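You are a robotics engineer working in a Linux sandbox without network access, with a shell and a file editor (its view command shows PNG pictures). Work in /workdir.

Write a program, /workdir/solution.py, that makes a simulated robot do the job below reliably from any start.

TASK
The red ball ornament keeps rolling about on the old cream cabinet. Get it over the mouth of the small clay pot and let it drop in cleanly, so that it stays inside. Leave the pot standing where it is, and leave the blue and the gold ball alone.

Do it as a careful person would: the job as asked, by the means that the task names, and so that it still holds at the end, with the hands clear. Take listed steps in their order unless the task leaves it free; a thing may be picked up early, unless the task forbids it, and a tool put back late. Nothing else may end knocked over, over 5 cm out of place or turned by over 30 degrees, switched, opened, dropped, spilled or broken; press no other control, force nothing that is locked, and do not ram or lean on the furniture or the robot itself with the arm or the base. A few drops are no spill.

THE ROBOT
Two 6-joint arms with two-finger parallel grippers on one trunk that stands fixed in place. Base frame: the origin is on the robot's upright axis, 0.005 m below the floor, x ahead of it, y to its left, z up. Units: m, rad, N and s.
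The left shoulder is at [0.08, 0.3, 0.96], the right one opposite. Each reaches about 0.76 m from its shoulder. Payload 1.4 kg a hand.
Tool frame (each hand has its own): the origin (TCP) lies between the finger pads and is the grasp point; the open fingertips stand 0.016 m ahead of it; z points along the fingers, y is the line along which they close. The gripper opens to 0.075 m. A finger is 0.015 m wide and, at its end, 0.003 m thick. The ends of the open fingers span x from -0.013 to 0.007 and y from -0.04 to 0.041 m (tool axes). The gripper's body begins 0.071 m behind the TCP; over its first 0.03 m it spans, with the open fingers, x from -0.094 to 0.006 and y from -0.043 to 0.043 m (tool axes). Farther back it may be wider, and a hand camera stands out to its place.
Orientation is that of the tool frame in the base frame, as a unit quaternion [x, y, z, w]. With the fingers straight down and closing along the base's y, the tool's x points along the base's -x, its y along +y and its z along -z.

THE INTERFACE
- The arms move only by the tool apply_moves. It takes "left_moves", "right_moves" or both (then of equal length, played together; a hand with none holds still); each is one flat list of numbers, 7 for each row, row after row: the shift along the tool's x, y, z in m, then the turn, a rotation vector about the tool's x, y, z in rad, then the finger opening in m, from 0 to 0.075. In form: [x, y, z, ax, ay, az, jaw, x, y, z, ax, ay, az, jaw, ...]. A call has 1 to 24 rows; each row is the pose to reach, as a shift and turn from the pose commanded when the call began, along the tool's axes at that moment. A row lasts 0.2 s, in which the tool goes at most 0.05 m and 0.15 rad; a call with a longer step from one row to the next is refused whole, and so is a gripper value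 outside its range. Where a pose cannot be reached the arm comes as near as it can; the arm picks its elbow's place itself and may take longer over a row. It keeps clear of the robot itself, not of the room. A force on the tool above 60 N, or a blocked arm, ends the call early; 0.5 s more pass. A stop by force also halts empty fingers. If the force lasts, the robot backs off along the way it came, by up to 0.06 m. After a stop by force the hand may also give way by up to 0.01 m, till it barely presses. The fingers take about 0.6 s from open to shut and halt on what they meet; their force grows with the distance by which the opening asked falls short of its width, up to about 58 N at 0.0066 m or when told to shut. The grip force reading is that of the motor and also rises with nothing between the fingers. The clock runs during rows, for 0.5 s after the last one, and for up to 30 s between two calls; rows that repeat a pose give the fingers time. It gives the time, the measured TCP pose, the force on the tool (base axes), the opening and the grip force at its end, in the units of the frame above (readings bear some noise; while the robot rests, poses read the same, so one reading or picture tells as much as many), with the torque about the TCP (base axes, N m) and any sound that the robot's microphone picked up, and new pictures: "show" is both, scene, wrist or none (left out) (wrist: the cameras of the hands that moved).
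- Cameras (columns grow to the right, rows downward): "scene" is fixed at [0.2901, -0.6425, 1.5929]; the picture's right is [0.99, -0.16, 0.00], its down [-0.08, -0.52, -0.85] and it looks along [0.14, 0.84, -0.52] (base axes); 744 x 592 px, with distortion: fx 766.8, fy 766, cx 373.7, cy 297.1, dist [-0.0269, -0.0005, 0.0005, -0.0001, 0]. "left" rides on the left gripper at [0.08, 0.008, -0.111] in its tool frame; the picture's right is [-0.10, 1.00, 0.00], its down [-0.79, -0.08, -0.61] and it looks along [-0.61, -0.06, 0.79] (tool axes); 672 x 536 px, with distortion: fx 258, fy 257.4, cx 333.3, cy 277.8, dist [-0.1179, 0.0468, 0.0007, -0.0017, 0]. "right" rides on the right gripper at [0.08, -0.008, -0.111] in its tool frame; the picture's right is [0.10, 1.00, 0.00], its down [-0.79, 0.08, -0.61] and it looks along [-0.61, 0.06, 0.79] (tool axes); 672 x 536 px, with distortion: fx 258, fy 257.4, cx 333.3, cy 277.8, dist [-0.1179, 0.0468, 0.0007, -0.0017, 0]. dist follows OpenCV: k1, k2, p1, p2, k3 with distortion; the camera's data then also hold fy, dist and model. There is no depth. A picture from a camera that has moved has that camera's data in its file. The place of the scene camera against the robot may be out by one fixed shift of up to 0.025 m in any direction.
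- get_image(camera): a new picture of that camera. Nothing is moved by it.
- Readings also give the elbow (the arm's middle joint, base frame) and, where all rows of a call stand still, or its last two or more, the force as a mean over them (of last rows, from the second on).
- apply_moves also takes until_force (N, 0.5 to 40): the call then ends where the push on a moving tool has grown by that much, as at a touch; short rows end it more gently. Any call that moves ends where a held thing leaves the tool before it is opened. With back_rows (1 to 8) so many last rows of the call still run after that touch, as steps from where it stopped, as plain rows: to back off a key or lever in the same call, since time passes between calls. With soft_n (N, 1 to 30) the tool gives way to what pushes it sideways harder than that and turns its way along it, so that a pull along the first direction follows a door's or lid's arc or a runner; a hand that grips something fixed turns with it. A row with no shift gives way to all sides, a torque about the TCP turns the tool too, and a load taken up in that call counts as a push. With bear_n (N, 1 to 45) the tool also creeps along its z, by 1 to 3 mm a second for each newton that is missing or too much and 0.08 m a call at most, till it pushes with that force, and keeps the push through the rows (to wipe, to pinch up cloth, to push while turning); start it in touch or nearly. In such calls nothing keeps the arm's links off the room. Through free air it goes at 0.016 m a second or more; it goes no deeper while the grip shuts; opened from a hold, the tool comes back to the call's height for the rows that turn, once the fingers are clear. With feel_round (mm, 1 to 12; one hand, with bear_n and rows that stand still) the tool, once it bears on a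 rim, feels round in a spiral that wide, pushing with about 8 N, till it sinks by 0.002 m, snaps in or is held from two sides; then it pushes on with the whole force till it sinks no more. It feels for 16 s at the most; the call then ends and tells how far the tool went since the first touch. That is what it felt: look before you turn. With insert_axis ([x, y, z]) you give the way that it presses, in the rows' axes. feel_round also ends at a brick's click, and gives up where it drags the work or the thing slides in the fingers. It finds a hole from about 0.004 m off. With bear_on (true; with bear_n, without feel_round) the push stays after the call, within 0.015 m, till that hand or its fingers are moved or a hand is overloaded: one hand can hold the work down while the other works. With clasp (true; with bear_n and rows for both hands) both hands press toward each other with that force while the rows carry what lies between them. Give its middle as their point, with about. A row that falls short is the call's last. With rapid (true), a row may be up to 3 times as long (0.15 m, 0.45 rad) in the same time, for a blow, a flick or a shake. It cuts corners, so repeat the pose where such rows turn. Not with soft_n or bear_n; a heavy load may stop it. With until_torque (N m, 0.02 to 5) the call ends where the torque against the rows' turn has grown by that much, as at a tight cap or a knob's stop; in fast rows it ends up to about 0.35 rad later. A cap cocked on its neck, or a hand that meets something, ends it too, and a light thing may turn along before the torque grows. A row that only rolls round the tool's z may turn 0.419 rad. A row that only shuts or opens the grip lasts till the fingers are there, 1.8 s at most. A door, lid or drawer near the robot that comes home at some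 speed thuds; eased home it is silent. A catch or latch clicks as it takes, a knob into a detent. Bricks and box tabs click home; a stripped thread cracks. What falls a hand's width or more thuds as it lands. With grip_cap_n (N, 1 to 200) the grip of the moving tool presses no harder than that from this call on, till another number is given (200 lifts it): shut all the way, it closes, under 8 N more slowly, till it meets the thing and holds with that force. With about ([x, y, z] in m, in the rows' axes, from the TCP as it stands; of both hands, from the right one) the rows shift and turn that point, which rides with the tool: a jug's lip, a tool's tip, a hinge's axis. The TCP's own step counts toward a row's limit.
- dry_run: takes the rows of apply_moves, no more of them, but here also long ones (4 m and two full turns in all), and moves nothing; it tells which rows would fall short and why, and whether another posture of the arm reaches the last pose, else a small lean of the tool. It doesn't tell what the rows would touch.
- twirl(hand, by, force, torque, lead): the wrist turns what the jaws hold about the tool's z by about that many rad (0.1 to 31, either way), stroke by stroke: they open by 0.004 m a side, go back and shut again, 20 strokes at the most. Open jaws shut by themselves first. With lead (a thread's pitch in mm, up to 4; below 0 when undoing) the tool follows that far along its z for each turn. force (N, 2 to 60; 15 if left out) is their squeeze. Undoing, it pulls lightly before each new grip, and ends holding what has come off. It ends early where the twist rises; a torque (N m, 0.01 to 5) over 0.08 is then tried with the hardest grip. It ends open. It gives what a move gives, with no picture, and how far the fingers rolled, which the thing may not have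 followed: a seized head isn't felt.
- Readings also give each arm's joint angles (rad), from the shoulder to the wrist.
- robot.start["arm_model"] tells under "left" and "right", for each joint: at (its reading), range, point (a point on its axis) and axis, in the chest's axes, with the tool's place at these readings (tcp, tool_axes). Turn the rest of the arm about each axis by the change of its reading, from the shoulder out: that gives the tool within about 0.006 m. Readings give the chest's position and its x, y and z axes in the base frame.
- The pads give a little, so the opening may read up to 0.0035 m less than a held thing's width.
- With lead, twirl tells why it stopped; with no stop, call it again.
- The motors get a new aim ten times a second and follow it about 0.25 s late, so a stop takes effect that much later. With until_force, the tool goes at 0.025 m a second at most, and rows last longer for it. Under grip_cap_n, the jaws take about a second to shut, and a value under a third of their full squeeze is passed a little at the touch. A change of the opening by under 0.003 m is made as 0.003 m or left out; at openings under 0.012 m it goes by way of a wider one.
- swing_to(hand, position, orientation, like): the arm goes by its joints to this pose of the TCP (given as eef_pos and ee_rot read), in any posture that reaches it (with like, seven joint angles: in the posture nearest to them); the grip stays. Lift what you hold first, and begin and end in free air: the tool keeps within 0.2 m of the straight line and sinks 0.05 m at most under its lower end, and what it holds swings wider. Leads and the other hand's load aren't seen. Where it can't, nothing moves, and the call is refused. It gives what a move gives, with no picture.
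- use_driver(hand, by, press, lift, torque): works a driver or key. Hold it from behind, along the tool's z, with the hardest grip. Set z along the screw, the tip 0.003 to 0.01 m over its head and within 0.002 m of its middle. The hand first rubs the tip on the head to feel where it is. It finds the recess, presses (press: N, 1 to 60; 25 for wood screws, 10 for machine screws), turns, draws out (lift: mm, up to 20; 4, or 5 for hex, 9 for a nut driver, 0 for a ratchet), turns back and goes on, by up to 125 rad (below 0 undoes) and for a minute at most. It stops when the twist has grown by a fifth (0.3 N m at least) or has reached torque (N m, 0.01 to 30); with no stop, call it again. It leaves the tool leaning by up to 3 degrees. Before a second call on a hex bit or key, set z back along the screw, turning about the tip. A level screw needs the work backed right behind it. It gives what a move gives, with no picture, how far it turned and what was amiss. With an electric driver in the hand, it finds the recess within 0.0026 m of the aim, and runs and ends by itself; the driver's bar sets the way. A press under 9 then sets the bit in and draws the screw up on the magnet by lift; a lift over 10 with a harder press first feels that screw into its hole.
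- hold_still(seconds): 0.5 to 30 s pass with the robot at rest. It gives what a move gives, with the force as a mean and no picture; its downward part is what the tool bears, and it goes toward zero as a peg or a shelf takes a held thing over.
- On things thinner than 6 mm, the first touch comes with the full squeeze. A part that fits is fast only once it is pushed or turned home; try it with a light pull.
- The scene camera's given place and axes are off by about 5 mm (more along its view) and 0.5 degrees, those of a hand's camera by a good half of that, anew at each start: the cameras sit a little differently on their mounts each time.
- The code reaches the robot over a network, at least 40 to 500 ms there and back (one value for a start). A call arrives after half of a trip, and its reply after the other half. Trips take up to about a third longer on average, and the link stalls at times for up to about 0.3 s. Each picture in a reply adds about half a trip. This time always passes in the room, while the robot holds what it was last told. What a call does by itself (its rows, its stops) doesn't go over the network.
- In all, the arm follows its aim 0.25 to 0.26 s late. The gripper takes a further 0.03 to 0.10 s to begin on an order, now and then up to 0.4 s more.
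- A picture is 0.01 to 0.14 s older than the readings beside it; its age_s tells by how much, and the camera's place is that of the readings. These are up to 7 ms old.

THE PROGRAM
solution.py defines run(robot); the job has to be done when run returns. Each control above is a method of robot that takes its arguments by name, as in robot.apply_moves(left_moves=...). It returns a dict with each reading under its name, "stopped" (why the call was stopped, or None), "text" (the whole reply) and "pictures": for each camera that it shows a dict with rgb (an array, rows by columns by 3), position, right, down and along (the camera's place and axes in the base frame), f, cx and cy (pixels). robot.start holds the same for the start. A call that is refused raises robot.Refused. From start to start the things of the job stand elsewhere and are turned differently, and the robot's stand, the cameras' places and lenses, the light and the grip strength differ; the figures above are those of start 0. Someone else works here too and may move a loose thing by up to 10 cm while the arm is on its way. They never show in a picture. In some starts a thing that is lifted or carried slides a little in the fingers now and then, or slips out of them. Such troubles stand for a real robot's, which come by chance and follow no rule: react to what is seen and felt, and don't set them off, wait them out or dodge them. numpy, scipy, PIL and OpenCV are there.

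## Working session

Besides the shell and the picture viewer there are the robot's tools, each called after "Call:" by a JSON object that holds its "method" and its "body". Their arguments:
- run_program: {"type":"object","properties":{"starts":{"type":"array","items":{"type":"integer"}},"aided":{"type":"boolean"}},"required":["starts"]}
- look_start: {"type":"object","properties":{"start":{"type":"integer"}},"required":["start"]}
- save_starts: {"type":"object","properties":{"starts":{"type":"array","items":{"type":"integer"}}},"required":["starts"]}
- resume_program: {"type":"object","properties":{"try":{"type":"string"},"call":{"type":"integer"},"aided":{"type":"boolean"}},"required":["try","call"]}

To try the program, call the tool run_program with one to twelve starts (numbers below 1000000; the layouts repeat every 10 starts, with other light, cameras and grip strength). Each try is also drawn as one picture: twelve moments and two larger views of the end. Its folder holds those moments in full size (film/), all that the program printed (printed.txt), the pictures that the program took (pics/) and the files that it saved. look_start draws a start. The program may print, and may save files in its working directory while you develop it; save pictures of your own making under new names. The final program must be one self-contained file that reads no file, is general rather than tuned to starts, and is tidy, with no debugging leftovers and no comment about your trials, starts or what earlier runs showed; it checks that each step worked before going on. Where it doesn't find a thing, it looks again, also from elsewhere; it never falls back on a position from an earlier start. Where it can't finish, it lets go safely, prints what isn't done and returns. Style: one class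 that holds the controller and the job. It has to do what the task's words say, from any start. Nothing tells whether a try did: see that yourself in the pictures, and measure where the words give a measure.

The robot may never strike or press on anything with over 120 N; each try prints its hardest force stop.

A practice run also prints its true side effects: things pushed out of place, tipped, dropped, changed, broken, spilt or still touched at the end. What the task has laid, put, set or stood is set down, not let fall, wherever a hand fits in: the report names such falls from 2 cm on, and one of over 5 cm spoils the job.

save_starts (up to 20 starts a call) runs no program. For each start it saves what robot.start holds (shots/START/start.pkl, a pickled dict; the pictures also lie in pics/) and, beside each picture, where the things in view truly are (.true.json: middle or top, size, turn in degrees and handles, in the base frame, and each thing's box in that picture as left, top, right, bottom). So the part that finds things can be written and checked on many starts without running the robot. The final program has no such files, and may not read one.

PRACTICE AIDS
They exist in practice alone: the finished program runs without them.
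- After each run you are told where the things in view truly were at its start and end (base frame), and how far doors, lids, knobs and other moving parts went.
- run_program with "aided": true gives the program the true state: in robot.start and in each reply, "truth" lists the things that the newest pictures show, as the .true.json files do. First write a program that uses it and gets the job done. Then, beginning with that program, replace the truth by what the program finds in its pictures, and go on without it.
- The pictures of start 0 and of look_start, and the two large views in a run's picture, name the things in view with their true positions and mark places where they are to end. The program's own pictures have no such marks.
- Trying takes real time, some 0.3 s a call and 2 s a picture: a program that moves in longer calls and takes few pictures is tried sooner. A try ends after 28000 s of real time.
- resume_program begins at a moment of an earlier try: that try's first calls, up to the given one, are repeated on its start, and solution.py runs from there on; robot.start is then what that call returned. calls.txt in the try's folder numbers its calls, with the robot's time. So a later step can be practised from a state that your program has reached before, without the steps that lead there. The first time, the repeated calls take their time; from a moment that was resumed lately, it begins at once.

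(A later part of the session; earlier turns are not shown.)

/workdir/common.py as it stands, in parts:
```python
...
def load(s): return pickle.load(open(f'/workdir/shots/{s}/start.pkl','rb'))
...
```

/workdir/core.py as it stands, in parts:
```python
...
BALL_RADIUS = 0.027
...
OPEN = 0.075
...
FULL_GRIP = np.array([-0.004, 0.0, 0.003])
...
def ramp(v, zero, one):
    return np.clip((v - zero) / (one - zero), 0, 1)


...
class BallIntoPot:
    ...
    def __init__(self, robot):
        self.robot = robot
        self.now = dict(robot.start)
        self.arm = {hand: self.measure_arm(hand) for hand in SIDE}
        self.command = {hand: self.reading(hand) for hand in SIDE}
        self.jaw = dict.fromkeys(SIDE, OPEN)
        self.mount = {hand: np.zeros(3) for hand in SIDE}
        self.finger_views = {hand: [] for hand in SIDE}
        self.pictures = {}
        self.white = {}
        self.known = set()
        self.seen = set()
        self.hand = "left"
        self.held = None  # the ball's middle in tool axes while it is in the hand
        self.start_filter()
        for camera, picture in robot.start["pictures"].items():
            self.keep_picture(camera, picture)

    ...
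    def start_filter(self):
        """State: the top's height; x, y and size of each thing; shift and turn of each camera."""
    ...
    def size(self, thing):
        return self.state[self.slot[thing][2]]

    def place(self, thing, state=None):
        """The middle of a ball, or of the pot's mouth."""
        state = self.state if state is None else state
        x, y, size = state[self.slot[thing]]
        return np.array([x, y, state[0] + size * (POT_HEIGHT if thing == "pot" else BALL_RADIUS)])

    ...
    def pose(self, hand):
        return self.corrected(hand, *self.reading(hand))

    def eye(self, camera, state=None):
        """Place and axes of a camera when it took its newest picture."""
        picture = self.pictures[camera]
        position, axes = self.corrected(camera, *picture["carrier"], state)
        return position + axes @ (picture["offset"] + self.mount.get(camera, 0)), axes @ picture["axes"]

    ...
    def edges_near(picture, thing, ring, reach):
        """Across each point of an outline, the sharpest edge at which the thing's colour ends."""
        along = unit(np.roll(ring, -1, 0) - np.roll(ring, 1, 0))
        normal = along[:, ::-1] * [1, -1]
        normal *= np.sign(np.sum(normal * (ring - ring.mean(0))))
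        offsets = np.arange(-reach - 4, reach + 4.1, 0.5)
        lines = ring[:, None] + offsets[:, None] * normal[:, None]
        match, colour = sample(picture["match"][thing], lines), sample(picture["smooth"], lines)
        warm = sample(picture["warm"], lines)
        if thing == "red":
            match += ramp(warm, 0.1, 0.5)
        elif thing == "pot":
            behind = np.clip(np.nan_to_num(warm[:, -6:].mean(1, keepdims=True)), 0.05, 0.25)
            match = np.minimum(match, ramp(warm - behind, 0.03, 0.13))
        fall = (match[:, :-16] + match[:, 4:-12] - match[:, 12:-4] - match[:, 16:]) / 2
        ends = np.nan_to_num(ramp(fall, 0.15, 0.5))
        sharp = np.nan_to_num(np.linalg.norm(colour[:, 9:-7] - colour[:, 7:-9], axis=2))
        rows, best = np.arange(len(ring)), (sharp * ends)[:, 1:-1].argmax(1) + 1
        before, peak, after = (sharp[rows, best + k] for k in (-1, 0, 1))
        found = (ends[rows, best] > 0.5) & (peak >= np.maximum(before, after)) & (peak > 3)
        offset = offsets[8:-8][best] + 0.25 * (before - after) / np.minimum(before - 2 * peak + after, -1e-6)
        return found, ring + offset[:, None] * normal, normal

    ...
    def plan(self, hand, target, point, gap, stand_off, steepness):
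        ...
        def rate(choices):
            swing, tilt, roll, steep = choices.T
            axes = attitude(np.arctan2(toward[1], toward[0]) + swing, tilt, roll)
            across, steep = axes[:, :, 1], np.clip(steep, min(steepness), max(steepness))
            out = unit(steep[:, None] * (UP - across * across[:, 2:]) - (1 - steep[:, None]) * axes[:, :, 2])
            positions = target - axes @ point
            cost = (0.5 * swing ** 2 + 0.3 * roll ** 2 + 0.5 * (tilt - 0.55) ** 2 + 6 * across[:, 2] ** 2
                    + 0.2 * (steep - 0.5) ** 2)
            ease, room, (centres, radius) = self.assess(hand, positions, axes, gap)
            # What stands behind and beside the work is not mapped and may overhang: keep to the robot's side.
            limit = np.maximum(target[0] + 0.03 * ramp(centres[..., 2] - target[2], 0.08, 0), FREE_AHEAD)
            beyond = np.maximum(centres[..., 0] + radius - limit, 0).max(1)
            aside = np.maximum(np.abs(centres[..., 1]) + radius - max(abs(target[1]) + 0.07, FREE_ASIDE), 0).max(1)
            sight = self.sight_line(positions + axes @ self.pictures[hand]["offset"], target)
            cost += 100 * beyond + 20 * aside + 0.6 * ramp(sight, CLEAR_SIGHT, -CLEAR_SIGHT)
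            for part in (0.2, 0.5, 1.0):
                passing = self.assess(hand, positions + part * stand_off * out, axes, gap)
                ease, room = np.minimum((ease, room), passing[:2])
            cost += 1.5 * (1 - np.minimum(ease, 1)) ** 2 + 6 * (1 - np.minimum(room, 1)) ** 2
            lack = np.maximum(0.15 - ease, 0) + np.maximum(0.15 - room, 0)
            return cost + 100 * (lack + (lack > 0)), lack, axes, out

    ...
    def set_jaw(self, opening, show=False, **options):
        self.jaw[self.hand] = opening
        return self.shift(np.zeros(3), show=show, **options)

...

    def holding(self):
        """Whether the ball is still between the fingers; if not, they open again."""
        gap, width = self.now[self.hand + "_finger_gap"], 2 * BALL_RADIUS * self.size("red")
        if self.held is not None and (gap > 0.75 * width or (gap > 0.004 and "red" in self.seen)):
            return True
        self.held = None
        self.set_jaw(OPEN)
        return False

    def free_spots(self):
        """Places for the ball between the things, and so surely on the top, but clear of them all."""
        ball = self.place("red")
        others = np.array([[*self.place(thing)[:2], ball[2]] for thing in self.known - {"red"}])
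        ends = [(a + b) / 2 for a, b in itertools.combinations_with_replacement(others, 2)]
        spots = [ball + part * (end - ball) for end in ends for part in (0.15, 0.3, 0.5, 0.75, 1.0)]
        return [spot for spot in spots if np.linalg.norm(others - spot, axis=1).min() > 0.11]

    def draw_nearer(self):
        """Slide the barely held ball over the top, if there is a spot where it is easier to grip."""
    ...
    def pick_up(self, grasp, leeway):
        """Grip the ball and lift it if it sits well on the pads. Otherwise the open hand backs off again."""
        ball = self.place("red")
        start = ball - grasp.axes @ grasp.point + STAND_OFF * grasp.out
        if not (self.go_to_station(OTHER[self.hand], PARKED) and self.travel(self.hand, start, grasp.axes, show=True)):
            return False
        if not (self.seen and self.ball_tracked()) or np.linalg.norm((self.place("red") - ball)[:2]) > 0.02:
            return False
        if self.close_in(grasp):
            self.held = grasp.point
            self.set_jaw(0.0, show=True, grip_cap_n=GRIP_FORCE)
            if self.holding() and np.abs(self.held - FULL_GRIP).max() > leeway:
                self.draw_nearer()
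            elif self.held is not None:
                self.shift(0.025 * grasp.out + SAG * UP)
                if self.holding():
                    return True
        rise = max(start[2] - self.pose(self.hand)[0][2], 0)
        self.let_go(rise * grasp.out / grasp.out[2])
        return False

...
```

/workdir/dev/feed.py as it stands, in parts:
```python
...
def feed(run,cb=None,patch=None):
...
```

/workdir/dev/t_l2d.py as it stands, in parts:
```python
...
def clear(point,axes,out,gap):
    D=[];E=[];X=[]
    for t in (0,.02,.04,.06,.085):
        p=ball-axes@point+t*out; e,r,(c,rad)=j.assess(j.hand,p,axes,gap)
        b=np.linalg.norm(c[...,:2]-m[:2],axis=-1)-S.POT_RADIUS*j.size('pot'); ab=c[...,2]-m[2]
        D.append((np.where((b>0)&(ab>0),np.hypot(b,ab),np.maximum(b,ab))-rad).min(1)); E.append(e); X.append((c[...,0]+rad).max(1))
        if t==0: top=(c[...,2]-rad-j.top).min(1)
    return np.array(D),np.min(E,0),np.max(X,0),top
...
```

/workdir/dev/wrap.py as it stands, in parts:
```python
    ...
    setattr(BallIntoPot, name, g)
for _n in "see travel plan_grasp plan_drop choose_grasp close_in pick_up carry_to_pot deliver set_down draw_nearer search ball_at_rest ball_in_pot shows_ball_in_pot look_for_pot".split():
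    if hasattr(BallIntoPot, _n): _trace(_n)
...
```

```bash
cd /workdir && cat dev/sheet.py dev/edges.py dev/replay.py; python - <<'E'
import pickle,numpy as np,cv2
log=pickle.load(open('runs/017_start1006/log.pkl','rb'))
T=[]
for i in (3,4,6,12,13,14,21,31,32,33,35,52):
    n,kw,rep=log[i]; c,p=list(rep['pictures'].items())[0]
    b=np.ascontiguousarray(p['rgb'][:330,136:536,::-1]) if i not in (4,) else np.ascontiguousarray(p['rgb'][:330,236:636,::-1]); cv2.putText(b,str(i),(3,16),0,.6,(0,0,0),2); T.append(b)
    print(i,rep.get('left_finger_gap'),rep.get('left_gripper_force'),[(t['centre'],t['size']) for t in rep['truth'] if 'ball' in t['name'] and abs(t['centre'][0]-.595)>.01 and t['centre'][0]<.8])
cv2.imwrite('pics/s1006.png',np.vstack([np.hstack(T[i:i+4]) for i in range(0,12,4)]))
print(log[14][2]['text'][:900]); print(log[14][2]['stopped'])
E
```

```text
import sys; sys.path.insert(0,'/workdir')
from common import *
ims=[]
for spec in sys.argv[1:]:
    run,idx=spec.split(':')
    log=pickle.load(open(f'/workdir/runs/{run}/log.pkl','rb'))
    for i in map(int,idx.split(',')):
        for c,p in (log[i][2].get('pictures') or {}).items():
            im=p['rgb'][:,:,::-1]
            im=cv2.resize(im,(672,536)) if c=='scene' else im[::-1,::-1].copy()
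            cv2.putText(im,f'{run} #{i} {c}',(5,22),0,.7,(0,0,255),2); ims.append(im)
while len(ims)%3: ims.append(ims[0]*0)
out=np.vstack([np.hstack(ims[i:i+3]) for i in range(0,len(ims),3)])
cv2.imwrite('/workdir/pics/ov.png',cv2.resize(out,None,fx=.75,fy=.75,interpolation=cv2.INTER_AREA))
import sys; sys.path[:0]=['/workdir','/workdir/dev']
from feed import *
thing0=sys.argv[1]; tiles=[]
for spec in sys.argv[2:]:
    run,idx=spec.split(':'); idx=list(map(int,idx.split(',')))
    e0=S.BallIntoPot.edges_near
    def patch(job):
        global j
        j=job; j.edges_near=en
    def en(picture,thing,ring,reach):
        r=e0(picture,thing,ring,reach)
        if thing==thing0 and j.robot.i in idx: last[j.robot.i]=(picture,ring,r)
        return r
    last={}; feed(run,None,patch)
    for i,(p,ring,(found,pts,nr)) in last.items():
        ok=ring[(np.abs(ring-300)<400).all(1)]; c=ok.mean(0); h=np.abs(ok-c).max()*1.3; k=190/h
        M=np.array([[-k,0,190+k*c[0]],[0,-k,190+k*c[1]]])
        a=cv2.warpAffine(p['rgb'][:,:,::-1].copy(),M,(380,380),flags=cv2.INTER_NEAREST)
        b=cv2.warpAffine(np.uint8(255*np.dstack([p['match'][thing0]]*3)),M,(380,380),flags=cv2.INTER_NEAREST)
        for im in(a,b):
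            for u in ring: cv2.circle(im,tuple(np.int32(M@[*u,1])),2,(255,0,0),-1)
            for u in pts: cv2.circle(im,tuple(np.int32(M@[*u,1])),2,(0,255,0),-1)
        cv2.putText(a,f'{run} #{i}',(5,18),0,.6,(0,0,255),2); tiles.append(np.vstack([a,b]))
while len(tiles)%4: tiles.append(tiles[0]*0)
cv2.imwrite('/workdir/pics/ov.png',np.vstack([np.hstack(tiles[i:i+4]) for i in range(0,len(tiles),4)]))
import sys; sys.path[:0]=['/workdir']
from common import *; import core as S
class End(Exception): pass
class Fake:
    class Refused(Exception): pass
    def __init__(s,run): s.log=pickle.load(open(f'/workdir/runs/{run}/log.pkl','rb')); s.start=s.log[0][2]; s.i=0
    def __getattr__(s,name):
        def call(**kw):
            s.i+=1
            if s.i>=len(s.log) or s.log[s.i][0]!=name: raise End
            return s.log[s.i][2]
        return call
if __name__=='__main__':
    j=S.BallIntoPot(Fake(sys.argv[1])); thing0=sys.argv[2]
    f0=j.find; c0=j.colour_score; sc=[]
    def cs(*a):
        r=c0(*a); sc.append(round(float(r.max()),2)); return r
    def find(cam,thing,*a):
        sc.clear(); r=f0(cam,thing,*a)
        if thing==thing0: print(j.robot.i,cam,sc,None if r is None else (round(r['support'],2),r['sure'],np.round(r['pose'][:3],4)), j.mount.get(cam))
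        return r
    j.find=find; j.colour_score=cs
    try: j.run()
    except End: print('diverged at',j.robot.i)
3 None None [([0.663, 0.145, 0.933], [0.056, 0.056, 0.061])]
4 None None [([0.663, 0.145, 0.933], [0.056, 0.056, 0.061])]
6 0.075 0.0 [([0.663, 0.145, 0.933], [0.056, 0.056, 0.061])]
12 0.075 0.0 [([0.663, 0.145, 0.933], [0.056, 0.056, 0.061])]
13 0.0596 11.8 [([0.665, 0.142, 0.933], [0.056, 0.056, 0.061])]
14 0.0475 0.0 [([0.65, 0.146, 0.933], [0.056, 0.056, 0.061])]
21 None None [([0.652, 0.146, 0.933], [0.056, 0.056, 0.061])]
31 0.0749 0.0 [([0.652, 0.146, 0.933], [0.056, 0.056, 0.061])]
32 0.062 10.6 [([0.652, 0.142, 0.933], [0.056, 0.056, 0.061])]
33 0.062 10.7 [([0.642, 0.145, 0.953], [0.056, 0.056, 0.061])]
35 None None [([0.502, -0.084, 0.938], [0.056, 0.056, 0.061])]
52 0.0563 10.7 [([0.508, -0.075, 0.935], [0.056, 0.056, 0.061])]
time: 47.1
left_eef_pos: [0.6415, 0.148, 0.9639]
left_ee_rot: [0.001, 0.935, -0.033, 0.353]
left_wrist_force: [9.2, -2.9, 2.7]
left_torque: [-0.01, 0.1, 0.05]
left_finger_gap: 0.0475
left_gripper_force: 0.0
left_joint angles: [0.271, 0.909, 0.0, 0.7, 0.815, 1.686, 0.223]
left_elbow: [0.2801, 0.239, 1.1221]
right_eef_pos: [0.2683, -0.2936, 0.9622]
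right_ee_rot: [-0.017, 0.999, 0.004, 0.047]
right_wrist_force: [0.0, 0.4, -0.3]
right_torque: [0.02, 0.01, 0.0]
right_finger_gap: 0.075
right_gripper_force: 0.0
right_joint angles: [0.026, -0.161, 0.0, 2.032, 1.176, 1.564, -0.005]
right_elbow: [0.0381, -0.301, 1.2209]
left joints allow a turn about the tool's z of: [2.269, -1.745]
chest position: [-0.0, -0.0, 0.9602]
chest axes: [[1.0, 0.0, 0.0], [0.0, 1.0, 0.0], [0.0, 0.0, 1.0]]
stopped in row 6 (left hand): the held thing left the tool; the commanded pose is now the measured one
stopped in row 6 (left hand): the held thing left the tool; the commanded pose is now the measured one
```

View /workdir/pics/s1006.png

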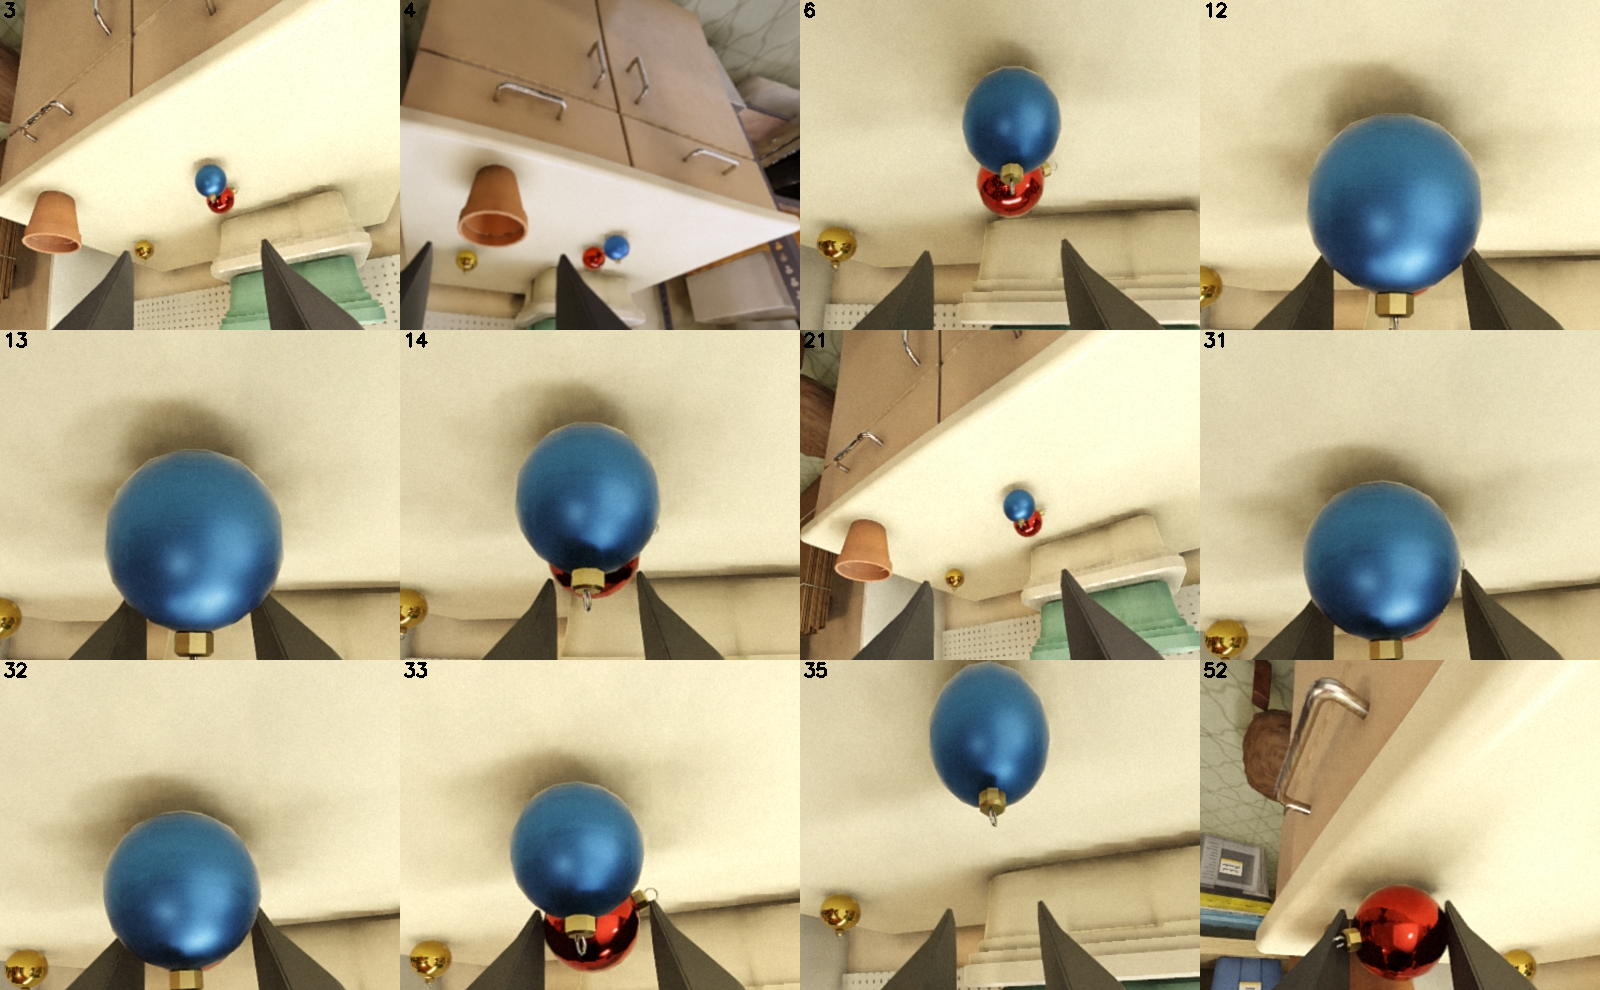

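```bash
cd /workdir && python - <<'E'
import pickle,glob,re,numpy as np,os
rows=[];F=[]
for r in sorted(glob.glob('runs/0*')):
    if int(r[5:8])<8 or not os.path.exists(r+'/log.pkl'): continue
    log=pickle.load(open(r+'/log.pkl','rb')); tr=open(r+'/trace.txt').read()
    M=re.findall(r'#(\d+) see\((\w+),.*?size ([\d.]+) [\d.]+ held \[([^]]*)\].*gap ([\d.]+)',tr); last=-9
    for i,h,sz,held,gap in M:
        i=int(i); f=log[i][2].get(h+'_gripper_force')
        if f is not None and float(gap)>.03: F.append((f,r[5:],i))
        prev=[kw[h+'_moves'][-1] for _,kw,_ in log[1:i] if h+'_moves' in kw]
        if prev and prev[-1]>0: rows.append((round(1000*(float(gap)-.054*float(sz)),1),float(held.split()[1]),f,r[5:8]+'/'+r[14:]))
rows.sort(); print(len(rows)); print(' '.join(f"{a}({b},{d})" for a,b,c,d in rows)); print(sorted(F)[:6],sorted(F)[-3:])
E
cat > dev/t_blue.py <<'E'
import sys; sys.path[:0]=['/workdir','/workdir/dev']
from feed import *
th=sys.argv[2]; lo,hi=map(int,sys.argv[3:5])
def patch(j):
    f0,u0,c0=j.find,j.fuse,j.colour_score; sc=[]
    def cs(*a):
        r=c0(*a); sc.append(round(float(r.max()),2)); return r
    def find(cam,thing,*a):
        sc.clear(); r=f0(cam,thing,*a)
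        if thing==th and lo<=j.robot.i<=hi:
            p,ax=j.eye(cam); print(j.robot.i,cam,sc,None if r is None else (round(r['support'],2),r['sure'],np.round(p+ax@r['pose'][:3]*j.size(thing),3)),np.round(j.place(thing),3))
        return r
    def fuse(cam,thing,fit,moved):
        r=u0(cam,thing,fit,moved)
        if thing==th and lo<=j.robot.i<=hi and (moved or not r): print('   fuse',moved,r)
        return r
    j.find,j.fuse,j.colour_score=find,fuse,cs
feed(sys.argv[1],None,patch)
E
python dev/t_blue.py 017_start1006 blue 3 14
```

```text
77
-4.7(-0.1,015/442) -4.6(-0.9,009/1) -4.4(0.0,015/432) -4.1(0.0,014/402) -3.8(0.4,015/462) -3.7(0.0,012/202) -3.7(0.0,011/103) -3.7(0.1,015/412) -3.6(-0.3,014/212) -3.6(-0.1,010/3) -3.6(0.1,015/422) -3.6(0.1,015/452) -3.5(-0.5,013/301) -3.5(0.0,009/5) -3.5(0.6,011/102) -3.4(0.0,012/201) -3.4(0.0,015/411) -3.3(0.0,009/6) -3.3(0.2,014/400) -3.3(0.3,013/306) -3.2(0.2,011/122) -3.2(0.2,011/112) -3.2(0.3,014/122) -3.1(-0.2,011/105) -3.0(-0.4,015/413) -3.0(0.4,011/112) -2.8(-0.2,014/401) -2.8(-0.1,014/403) -2.7(-0.2,009/17) -2.7(0.0,012/203) -2.4(-0.8,010/3) -2.4(-0.1,014/405) -2.2(-0.4,013/303) -2.2(0.0,009/2) -2.2(0.3,012/215) -2.2(0.3,013/306) -2.2(0.4,015/415) -2.1(-0.3,012/205) -2.0(0.4,013/307) -1.8(0.0,009/8) -1.7(-0.3,012/205) -1.6(0.5,012/207) -1.5(0.5,013/316) -1.4(0.4,015/416) -1.3(0.2,011/106) -1.2(0.0,014/407) -1.2(0.0,009/9) -1.0(0.0,011/107) -0.8(-0.6,009/4) -0.7(0.5,015/472) -0.6(0.0,012/206) -0.5(0.0,008/0) -0.4(-0.7,011/101) -0.3(-0.3,012/209) -0.2(-0.3,011/109) -0.1(-0.4,011/104) -0.1(0.4,011/100) -0.1(0.7,013/300) 0.1(0.4,013/305) 0.2(-0.0,011/108) 0.3(-0.1,014/408) 0.3(-0.0,013/308) 0.4(-0.2,013/309) 0.4(-0.0,013/302) 0.4(0.2,012/200) 0.5(-0.2,012/208) 0.5(0.1,012/212) 0.7(-0.4,014/409) 0.8(-0.7,012/204) 0.8(-0.4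,014/404) 1.2(-1.0,014/406) 1.3(-0.1,015/122) 1.6(-0.4,013/304) 3.6(2.0,017/1006) 4.0(2.4,013/312) 6.7(0.0,017/1006) 8.9(0.0,017/1006)
[(0.0, '017_start1006', 14), (5.4, '015_start422', 17), (5.7, '014_start408', 19), (5.9, '014_start408', 15), (5.9, '015_start452', 16), (6.0, '012_start208', 12)] [(14.7, '012_start212', 18), (14.8, '011_start107', 15), (14.8, '012_start212', 23)]
3 left [0.78, 0.96, 0.96, 0.97, 0.94] (np.float64(0.92), np.True_, array([0.593, 0.136, 0.929])) [0.606 0.15  0.931]
4 right [0.98, 0.99, 0.99, 1.0, 0.87] (np.float64(0.92), np.True_, array([0.606, 0.169, 0.972])) [0.601 0.144 0.933]
6 left [0.94, 0.99, 1.0, 1.0, 0.97, 0.97] (np.float64(0.35), np.False_, array([0.595, 0.152, 0.943])) [0.595 0.147 0.943]
7 left [0.77, 1.0, 1.0, 1.0] None [0.594 0.147 0.943]
8 left [0.82, 0.98, 1.0, 1.0] None [0.594 0.147 0.943]
9 left [0.91, 0.97, 1.0, 1.0] None [0.594 0.147 0.943]
10 left [1.0, 1.0, 1.0, 1.0, 1.0, 1.0] (np.float64(0.38), np.False_, array([0.596, 0.148, 0.942])) [0.594 0.147 0.943]
11 left [0.99, 0.99, 1.0, 1.0, 1.0, 1.0] (np.float64(0.35), np.False_, array([0.595, 0.147, 0.942])) [0.595 0.147 0.943]
12 left [0.99, 0.99, 1.0, 1.0, 1.0, 1.0] (np.float64(0.35), np.False_, array([0.594, 0.148, 0.943])) [0.595 0.147 0.943]
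13 left [0.99, 0.99, 1.0, 1.0, 1.0, 1.0] (np.float64(0.45), np.False_, array([0.594, 0.147, 0.943])) [0.595 0.147 0.943]
14 left [0.8, 0.95, 1.0, 1.0] None [0.595 0.147 0.943]
```

```bash
cd /workdir && sed -i 's/for u in pts: /for u in pts[found]: /' dev/edges.py && python dev/edges.py blue 017_start1006:6,8,10,12 && python - <<'E'
import sys; sys.path[:0]=['/workdir','/workdir/dev']
from feed import *
np.set_printoptions(linewidth=220,precision=2,suppress=True)
def cb(ev,j,T,rep):
    if ev=='see left' and j.robot.i in (12,):
        p=j.pictures['left']; x=136+108
        L=np.log(p['smooth'][200,x-6:x+14]+8); print(p['smooth'][200,x-6:x+14].T.round()); print(p['warm'][200,x-6:x+14]); print(L[:,1]-L[:,2]-j.white['left'][1]); print(p['match']['blue'][200,x-6:x+14]); raise SystemExit
feed('017_start1006',cb)
E
```

```text
[[201. 201. 201. 198. 192. 174. 141. 113.  97.  89.  84.  80.  74.  67.  63.  58.  54.  52.  52.  51.]
 [184. 184. 184. 184. 180. 167. 142. 120. 111. 109. 108. 105. 100.  95.  92.  90.  87.  85.  85.  85.]
 [141. 141. 142. 143. 146. 142. 128. 116. 113. 115. 116. 116. 114. 111. 109. 108. 105. 105. 106. 106.]]
[ 0.04  0.04  0.04  0.03  0.01 -0.01 -0.05 -0.11 -0.17 -0.23 -0.27 -0.29 -0.32 -0.36 -0.4  -0.44 -0.47 -0.48 -0.48 -0.51]
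[ 0.07  0.07  0.07  0.06  0.03 -0.02 -0.08 -0.14 -0.19 -0.22 -0.25 -0.27 -0.3  -0.32 -0.33 -0.34 -0.36 -0.37 -0.37 -0.38]
[0.   0.   0.   0.   0.   0.   0.   0.   0.   0.17 0.39 0.54 0.72 0.93 1.   1.   1.   1.   1.   1.  ]
```

View /workdir/pics/ov.png

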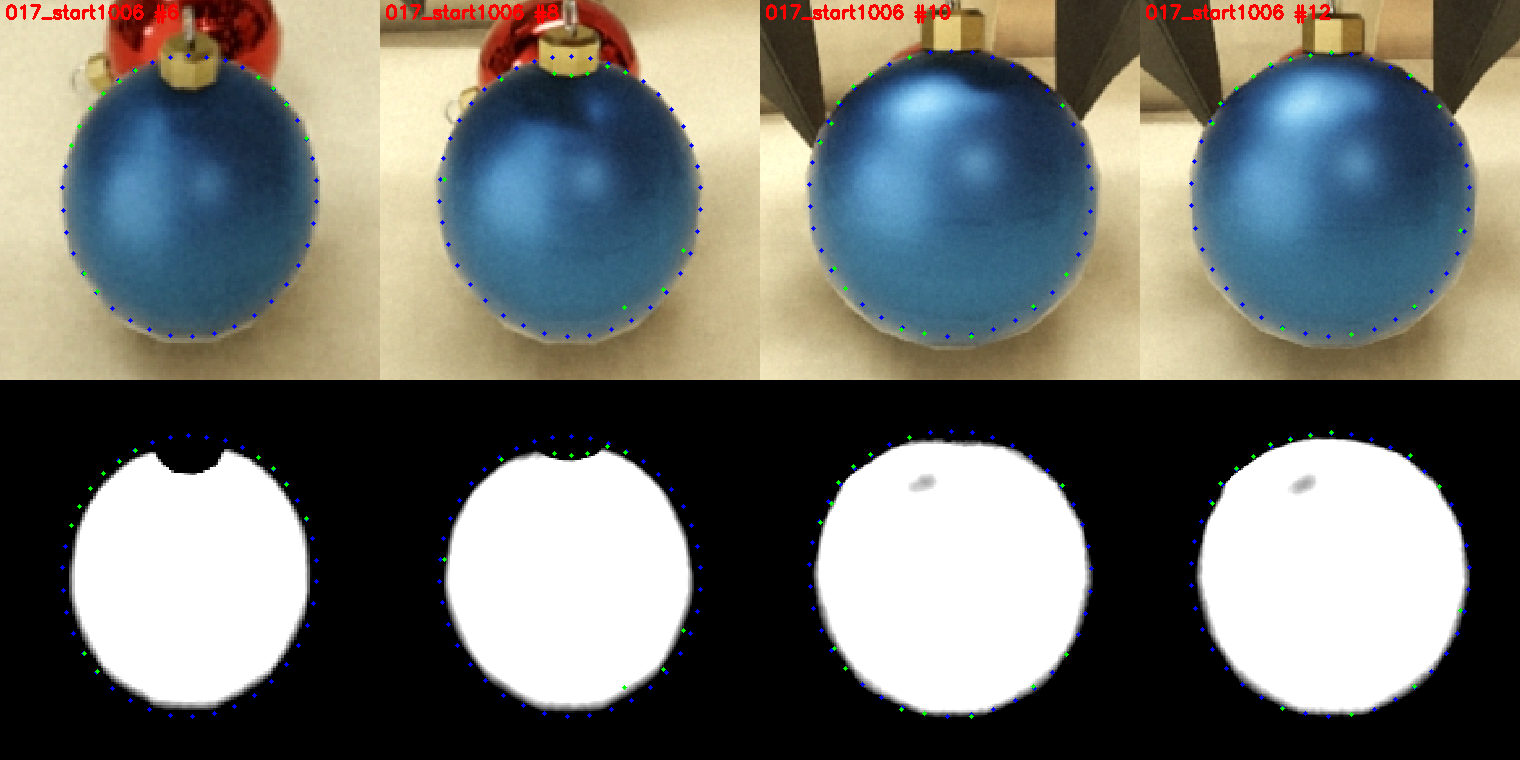

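```bash
cd /workdir && python - <<'E'
s=open('core.py').read()
def rep(old,new,n=1):
    global s
    assert s.count(old)==n,(old,s.count(old))
    s=s.replace(old,new)
rep('''            match += ramp(warm, 0.1, 0.5)
''','''            match += ramp(warm, 0.1, 0.5)
        elif thing == "blue":
            match += ramp(warm, -0.02, -0.2)
''')
rep('''        self.start_filter()
''','''        self.snags = []  # closing directions in which a finger has met the ball's hanger
        self.start_filter()
''')
rep('''            for part in (0.2, 0.5, 1.0):
''','''            cost += sum(3 * ramp(np.abs(across @ snag), 0.6, 0.95) for snag in self.snags)
            for part in (0.2, 0.5, 1.0):
''')
old=s[s.index("    def holding(self):"):s.index("    def free_spots(self):")]
rep(old,'''    def holding(self):
        """Whether the ball is still between the fingers; if not, they open again."""
        gap, force = self.now[self.hand + "_finger_gap"], self.now[self.hand + "_gripper_force"]
        if self.held is not None and force > 1 and gap > (0.004 if "red" in self.seen else 1.5 * BALL_RADIUS):
            return True
        self.held = None
        self.set_jaw(OPEN)
        return False

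    def sits_well(self, leeway):
        """Whether the ball is amid the pads, with no finger held off it by the hanger."""
        excess = self.now[self.hand + "_finger_gap"] - 2 * BALL_RADIUS * self.size("red")
        if excess > 0.003 + 0.0015 * len(self.snags):
            self.snags.append(self.pose(self.hand)[1][:, 1])
            return False
        return np.abs(self.held - FULL_GRIP).max() <= leeway

''')
rep('''            if self.holding() and np.abs(self.held - FULL_GRIP).max() > leeway:
                self.draw_nearer()
            elif self.held is not None:
''','''            if self.holding() and not self.sits_well(leeway):
                self.draw_nearer()
            elif self.held is not None:
                self.snags = []
''')
open('core.py','w').write(s)
E
awk 'length>120' core.py; cat core.py dev/wrap.py > solution.py; python dev/t_blue.py 017_start1006 blue 6 12
cp core.py /tmp/core_new.py; OMP_NUM_THREADS=1 python dev/feed.py runs/01[345]_* > /tmp/f_new.txt; cp dev/core_v9.py core.py; OMP_NUM_THREADS=1 python dev/feed.py runs/01[345]_* > /tmp/f_old.txt; cp /tmp/core_new.py core.py; diff <(cut -d' ' -f1,2 /tmp/f_old.txt) <(cut -d' ' -f1,2 /tmp/f_new.txt); tail -qn1 /tmp/f_old.txt /tmp/f_new.txt
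```

```text
6 left [0.95, 0.98, 1.0, 1.0, 0.97] (np.float64(0.88), np.True_, array([0.595, 0.152, 0.943])) [0.595 0.147 0.943]
7 left [0.76, 1.0, 1.0, 1.0, 0.97, 0.97] (np.float64(0.88), np.True_, array([0.594, 0.147, 0.943])) [0.594 0.147 0.943]
8 left [0.82, 0.97, 1.0, 1.0, 0.97, 0.97] (np.float64(0.88), np.True_, array([0.594, 0.147, 0.943])) [0.594 0.147 0.943]
9 left [0.83, 0.94, 1.0, 1.0, 1.0, 1.0] (np.float64(0.72), np.True_, array([0.594, 0.147, 0.942])) [0.594 0.147 0.943]
10 left [0.95, 1.0, 1.0, 1.0, 1.0, 1.0] (np.float64(0.7), np.True_, array([0.594, 0.147, 0.942])) [0.594 0.147 0.943]
11 left [0.98, 1.0, 1.0, 1.0, 1.0, 1.0] (np.float64(0.75), np.True_, array([0.594, 0.147, 0.943])) [0.594 0.147 0.943]
12 left [0.99, 1.0, 1.0, 1.0, 1.0, 1.0] (np.float64(0.72), np.True_, array([0.594, 0.147, 0.942])) [0.594 0.147 0.943]
1,11c1,11
< 013_start300 79999888888787777-
< 013_start301 899668777777776773--
< 013_start302 9-987788888777888876
< 013_start303 99976766756777-
< 013_start304 8998887777787887774
< 013_start305 889888888877787774-
< 013_start306 9989998778789888788998888777988896-
< 013_start307 999989877767777778
< 013_start308 7997679888897875665
< 013_start309 98866766567865457
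< 013_start312 9-9--66888888878876
---
> 013_start300 79999888887787876-
> 013_start301 8996676777777767744-
> 013_start302 9-97668888876787887-
> 013_start303 99977857766765-
> 013_start304 899888777778788766-
> 013_start305 889888888877787775-
> 013_start306 9999998778788888788998988777988897-
> 013_start307 99988987776777776-
> 013_start308 799767988888787666-
> 013_start309 9886667666886645-
> 013_start312 9-9--7788888887887-
13,28c13,28
< 014_start122 9-9889888888788765
< 014_start212 8-987787666867776
< 014_start400 8999999999988776777-
< 014_start401 89977667777877-
< 014_start402 9-987878877687765
< 014_start403 9998887767667756-
< 014_start404 89988997888888775
< 014_start405 997888887787774-
< 014_start406 899799987788756676777766555-
< 014_start407 999444999988878768-
< 014_start408 899877767778888888-
< 014_start409 8887677566797645-
< 015_start122 9-9788999887879889776
< 015_start411 999787776558776-
< 015_start412 7-988888788777787885
< 015_start413 9997776666778844-
---
> 014_start122 9-988988998877776-
> 014_start212 8-98678666786777-
> 014_start400 8999999989988776777-
> 014_start401 89977667767876-
> 014_start402 9-98786887668776-
> 014_start403 9998887777667756-
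> 014_start404 8998899788888875-
> 014_start405 997888887787775-
> 014_start406 899799987788756677777766656-
> 014_start407 999454999988878767-
> 014_start408 899877778777988788-
> 014_start409 8886767577797645-
> 015_start122 9-977799988777988887-
> 015_start411 999777676567775-
> 015_start412 7-98888778877778788-
> 015_start413 9997776676768864-
30,36c30,36
< 015_start416 899899778877886-
< 015_start422 6-9878778766678875
< 015_start432 9-9777876776787776
< 015_start442 9-9887867777778888-
< 015_start452 8-987888886777777776
< 015_start462 8-9888998767778786
< 015_start472 9-96777776656678777
---
> 015_start416 899889778877887-
> 015_start422 6-987877876657886-
> 015_start432 9-977777677678777-
> 015_start442 9-9888867777678888-
> 015_start452 8-98788888677777777-
> 015_start462 8-988899876777877-
> 015_start472 9-9677777675666887-
rms [2.8 1.6 2.3] mean [-2.2  0.6  0.4] {'pot': (467, [0.53, 0.73]), 'blue': (225, [0.4, 0.78]), 'gold': (403, [0.48, 0.8]), 'red': (637, [0.59, 0.78])}
rms [2.8 1.6 2.3] mean [-2.2  0.6  0.4] {'pot': (468, [0.53, 0.72]), 'blue': (255, [0.55, 0.85]), 'gold': (406, [0.48, 0.8]), 'red': (621, [0.6, 0.78])}
```

Call:
{"method": "resume_program", "body": {"try": "016_start1006", "call": 10, "aided": true}}

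```text
start 1006: the program ran to its end; ended at 141 s after 67 calls; force stops 0; side effects: none; picture: runs/018_start1006/film.png
truly, at the start (base frame, m): ball ornament middle [0.643, 0.045, 0.94], turned -69.0 degrees; clay pot middle [0.543, -0.152, 0.957], turned -58.0 degrees; old cabinet left drawer middle [0.6, 0.279, 0.766], slid to 0.0 (shut 0.0, open 0.38); ball ornament middle [0.596, 0.145, 0.94], turned -173.0 degrees; old cabinet right drawer middle [0.646, -0.098, 0.766], slid to 0.0 (shut 0.0, open 0.38)
truly, at the end (base frame, m): ball ornament middle [0.543, -0.153, 0.939], turned 55.0 degrees; clay pot middle [0.543, -0.152, 0.957], turned -58.0 degrees; ball ornament middle [0.587, 0.157, 0.94], turned -180.0 degrees; old cabinet left drawer middle [0.6, 0.279, 0.766], slid to 0.0 (shut 0.0, open 0.38)
truly, parts that move: old cabinet left drawer slides from 0 (shut) to 380 (open) mm: 0 at the start, 0 to 0 on the way, 0 at the end; old cabinet right drawer slides from 0 (shut) to 380 (open) mm: 0 at the start, 0 to 0 on the way, 0 at the end
Done: the red ball lies in the clay pot.
```

```bash
cd /workdir && sed -i 's/draw_nearer search/draw_nearer sits_well search/' dev/wrap.py; cat > dev/t2.sh <<'E'
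grep -v "plan_\|travel" runs/$1/trace.txt | sed -e 's/, {..}//; s/-> None//; s/ \[[0-9.]*s\]//; s/size [0-9. ]*//; s/gold\[[^]]*\]/G/; s/pot\[[^]]*\]/P/; s/top [0-9.]*//; s/^ *[0-9.]* //; s/\(close_in\|pick_up\)(.*->/\1/' | cut -c1-170
E
sh dev/t2.sh 018_start1006 | head -64; python dev/events.py runs/018_*
```

```text
#0 see(scene)  P blue[0.606, 0.151] G  
#3 see(left, True)  P blue[0.601, 0.145] G red[0.664, 0.142]  gerr [ 298.7  -55.1 -220.6]
#4 see(right, True)  P blue[0.594, 0.147] G red[0.658, 0.14]  
#4 choose_grasp() -> (1.343, True, [-0.001, 0.0, 0.008], <head -4 tilt 44 side -4>, [-0.4567, 0.0664, 0.8871])
#6 see(left)  blue[0.594, 0.147] G red[0.656, 0.143]  gerr [ 44.4   6.5 -78.3]
#7 see(left)  blue[0.594, 0.147] G red[0.656, 0.143]  gerr [ 28.2  -3.7 -60.5]
#8 see(left)  blue[0.594, 0.147] G  gerr [ 17.4  -4.2 -44. ]
#9 see(left)  blue[0.594, 0.147] G  gerr [  8.8  -1.7 -30. ]
#10 see(left)  blue[0.594, 0.147] G  gerr [  6.   -1.  -14.7]
#11 see(left)  blue[0.594, 0.147] G  gerr [ 4.6 -0.6 -6.7]
#12 see(left)  blue[0.594, 0.147] G  gerr [ 1.2  0.  -6.1]
#12 close_in True
#13 see(left)  blue[0.594, 0.147] G  held [-1.  0.  8.] derr [-113.1 -293.5   89.4] gap 0.0601
#14 see(left)  blue[0.594, 0.147] G  held [-1.  0.  8.] derr [-112.6 -294.    89.5] gap 0.0601
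#15 see(left)  blue[0.594, 0.147] G  held [-1.  0.  8.] derr [-114.1 -293.3   81. ] gap 0.0601
#15 draw_nearer() 
#18 pick_up False
#19 see(left, True)  blue[0.594, 0.148] G red[0.659, 0.143]  gerr [ 35.9 -10.7 -61.2]
#21 see(left, True)  blue[0.595, 0.148] G red[0.658, 0.143]  gerr [ 35.5 -10.8 -61.2]
#21 ball_at_rest(left) -> True
#21 choose_grasp() -> (4.431, True, [-0.001, 0.0, 0.008], <head -4 tilt 44 side -4>, [-0.4612, 0.0628, 0.8851])
#22 see(left)  blue[0.594, 0.148] G red[0.659, 0.143]  gerr [ 39.3  -2.8 -66.9]
#23 see(left)  blue[0.594, 0.148] G red[0.657, 0.143]  gerr [ 31.7  -0.6 -73.4]
#24 see(left)  blue[0.594, 0.148] G red[0.658, 0.143]  gerr [ 29.8  -2.2 -61.6]
#25 see(left)  blue[0.594, 0.148] G  gerr [ 20.4  -4.2 -39.3]
#26 see(left)  blue[0.594, 0.148] G  gerr [ 11.3  -2.5 -23.3]
#27 see(left)  blue[0.594, 0.148] G  gerr [  6.6  -1.1 -13.6]
#28 see(left)  blue[0.594, 0.148] G  gerr [  2.5   0.3 -10.9]
#29 see(left)  blue[0.594, 0.148] G  gerr [  1.4   0.3 -10. ]
#30 see(left)  blue[0.594, 0.148] G  gerr [  0.9   0.7 -10.3]
#30 close_in True
#31 see(left)  blue[0.594, 0.148] G  held [-1.  0.  8.] derr [-115.3 -291.6   87.7] gap 0.0598
#32 see(left)  blue[0.594, 0.148] G  held [-1.  0.  8.] derr [-115.5 -291.9   87.8] gap 0.0598
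#33 see(left)  blue[0.594, 0.148] G  held [-1.  0.  8.] derr [-115.5 -292.    87.7] gap 0.0598
#33 draw_nearer() 
#36 pick_up False
#37 see(left, True)  blue[0.595, 0.148] G red[0.659, 0.142]  gerr [ 42.1 -14.  -69.3]
#39 see(left, True)  blue[0.595, 0.148] G red[0.66, 0.142]  gerr [ 42.3 -14.2 -69.2]
#39 ball_at_rest(left) -> True
#39 choose_grasp() -> (7.307, True, [-0.001, 0.0, 0.008], <head -20 tilt 43 side 18>, [-0.4682, 0.0246, 0.8833])
#40 see(left)  P blue[0.595, 0.147] G red[0.661, 0.142]  gerr [ 43.5  -0.9 -77.4]
#41 see(left)  P blue[0.595, 0.147] G red[0.66, 0.143]  gerr [ 32.5   8.9 -61. ]
#42 see(left)  P blue[0.595, 0.147] G red[0.661, 0.143]  gerr [ 29.6  -1.6 -52.1]
#43 see(left)  P blue[0.595, 0.147] G red[0.662, 0.142]  gerr [ 21.7   0.6 -47. ]
#44 see(left)  P blue[0.595, 0.147] G red[0.661, 0.143]  gerr [ 12.5   0.  -30.5]
#45 see(left)  P blue[0.595, 0.147] G red[0.661, 0.142]  gerr [  5.9   0.1 -16. ]
#46 see(left)  P blue[0.595, 0.147] G red[0.661, 0.143]  gerr [  2.5   1.5 -12.7]
#47 see(left)  P blue[0.595, 0.147] G red[0.661, 0.143]  gerr [  1.2   1.4 -11.3]
#48 see(left)  P blue[0.595, 0.147] G red[0.66, 0.144]  gerr [-2.3  3.8 -7.8]
#49 see(left)  P blue[0.595, 0.147] G red[0.661, 0.143]  gerr [-2.4  3.8 -8.2]
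#50 see(left)  P blue[0.594, 0.147] G red[0.661, 0.143]  gerr [-1.1  3.2 -9.6]
#51 see(left)  P blue[0.594, 0.147] G red[0.663, 0.142]  gerr [ 2.6  2.5 -9.9]
#51 close_in True
#52 see(left)  P blue[0.594, 0.147] red[0.663, 0.141]  held [-2.6  1.3 12. ] derr [-118.3 -281.5   88.9] gap 0.0524
#53 see(left)  P blue[0.594, 0.147] G red[0.663, 0.141]  held [-2.   1.  10.9] derr [ -98.7 -285.3   81.3] gap 0.0524
#53 pick_up True
#55 see(left)  P G red[0.664, 0.142]  held [-0.3  1.  10.6] derr [  0.7 -12.7 -29.1] gap 0.0517
#56 see(left)  P G red[0.664, 0.142]  held [-0.2  1.  10.6] derr [ -0.5  -3.2 -20.7] gap 0.0517
#57 see(left)  P G red[0.665, 0.142]  held [-0.3  1.  10.6] derr [-0.6  2.2 -9.8] gap 0.0517
#58 see(left)  P G red[0.664, 0.142]  held [-0.1  1.  10.4] derr [-0.5  2.1  6.1] gap 0.0517
#58 carry_to_pot(<head -42 tilt 62 side 0>) -> True
#61 deliver() -> True
#62 see(left)  P  gerr [ 177.8  352.8 -186.4]
#62 shows_ball_in_pot(left) -> True
018_start1006 #16 rel[122, 296, -64] #34 rel[122, 294, -73] #52 blue[0, 7, 0] #53 blue[-5, 4, -1] #59 rel[5, -4, 12] | held [-1, 0, 8] [0, 1, 10] 
```

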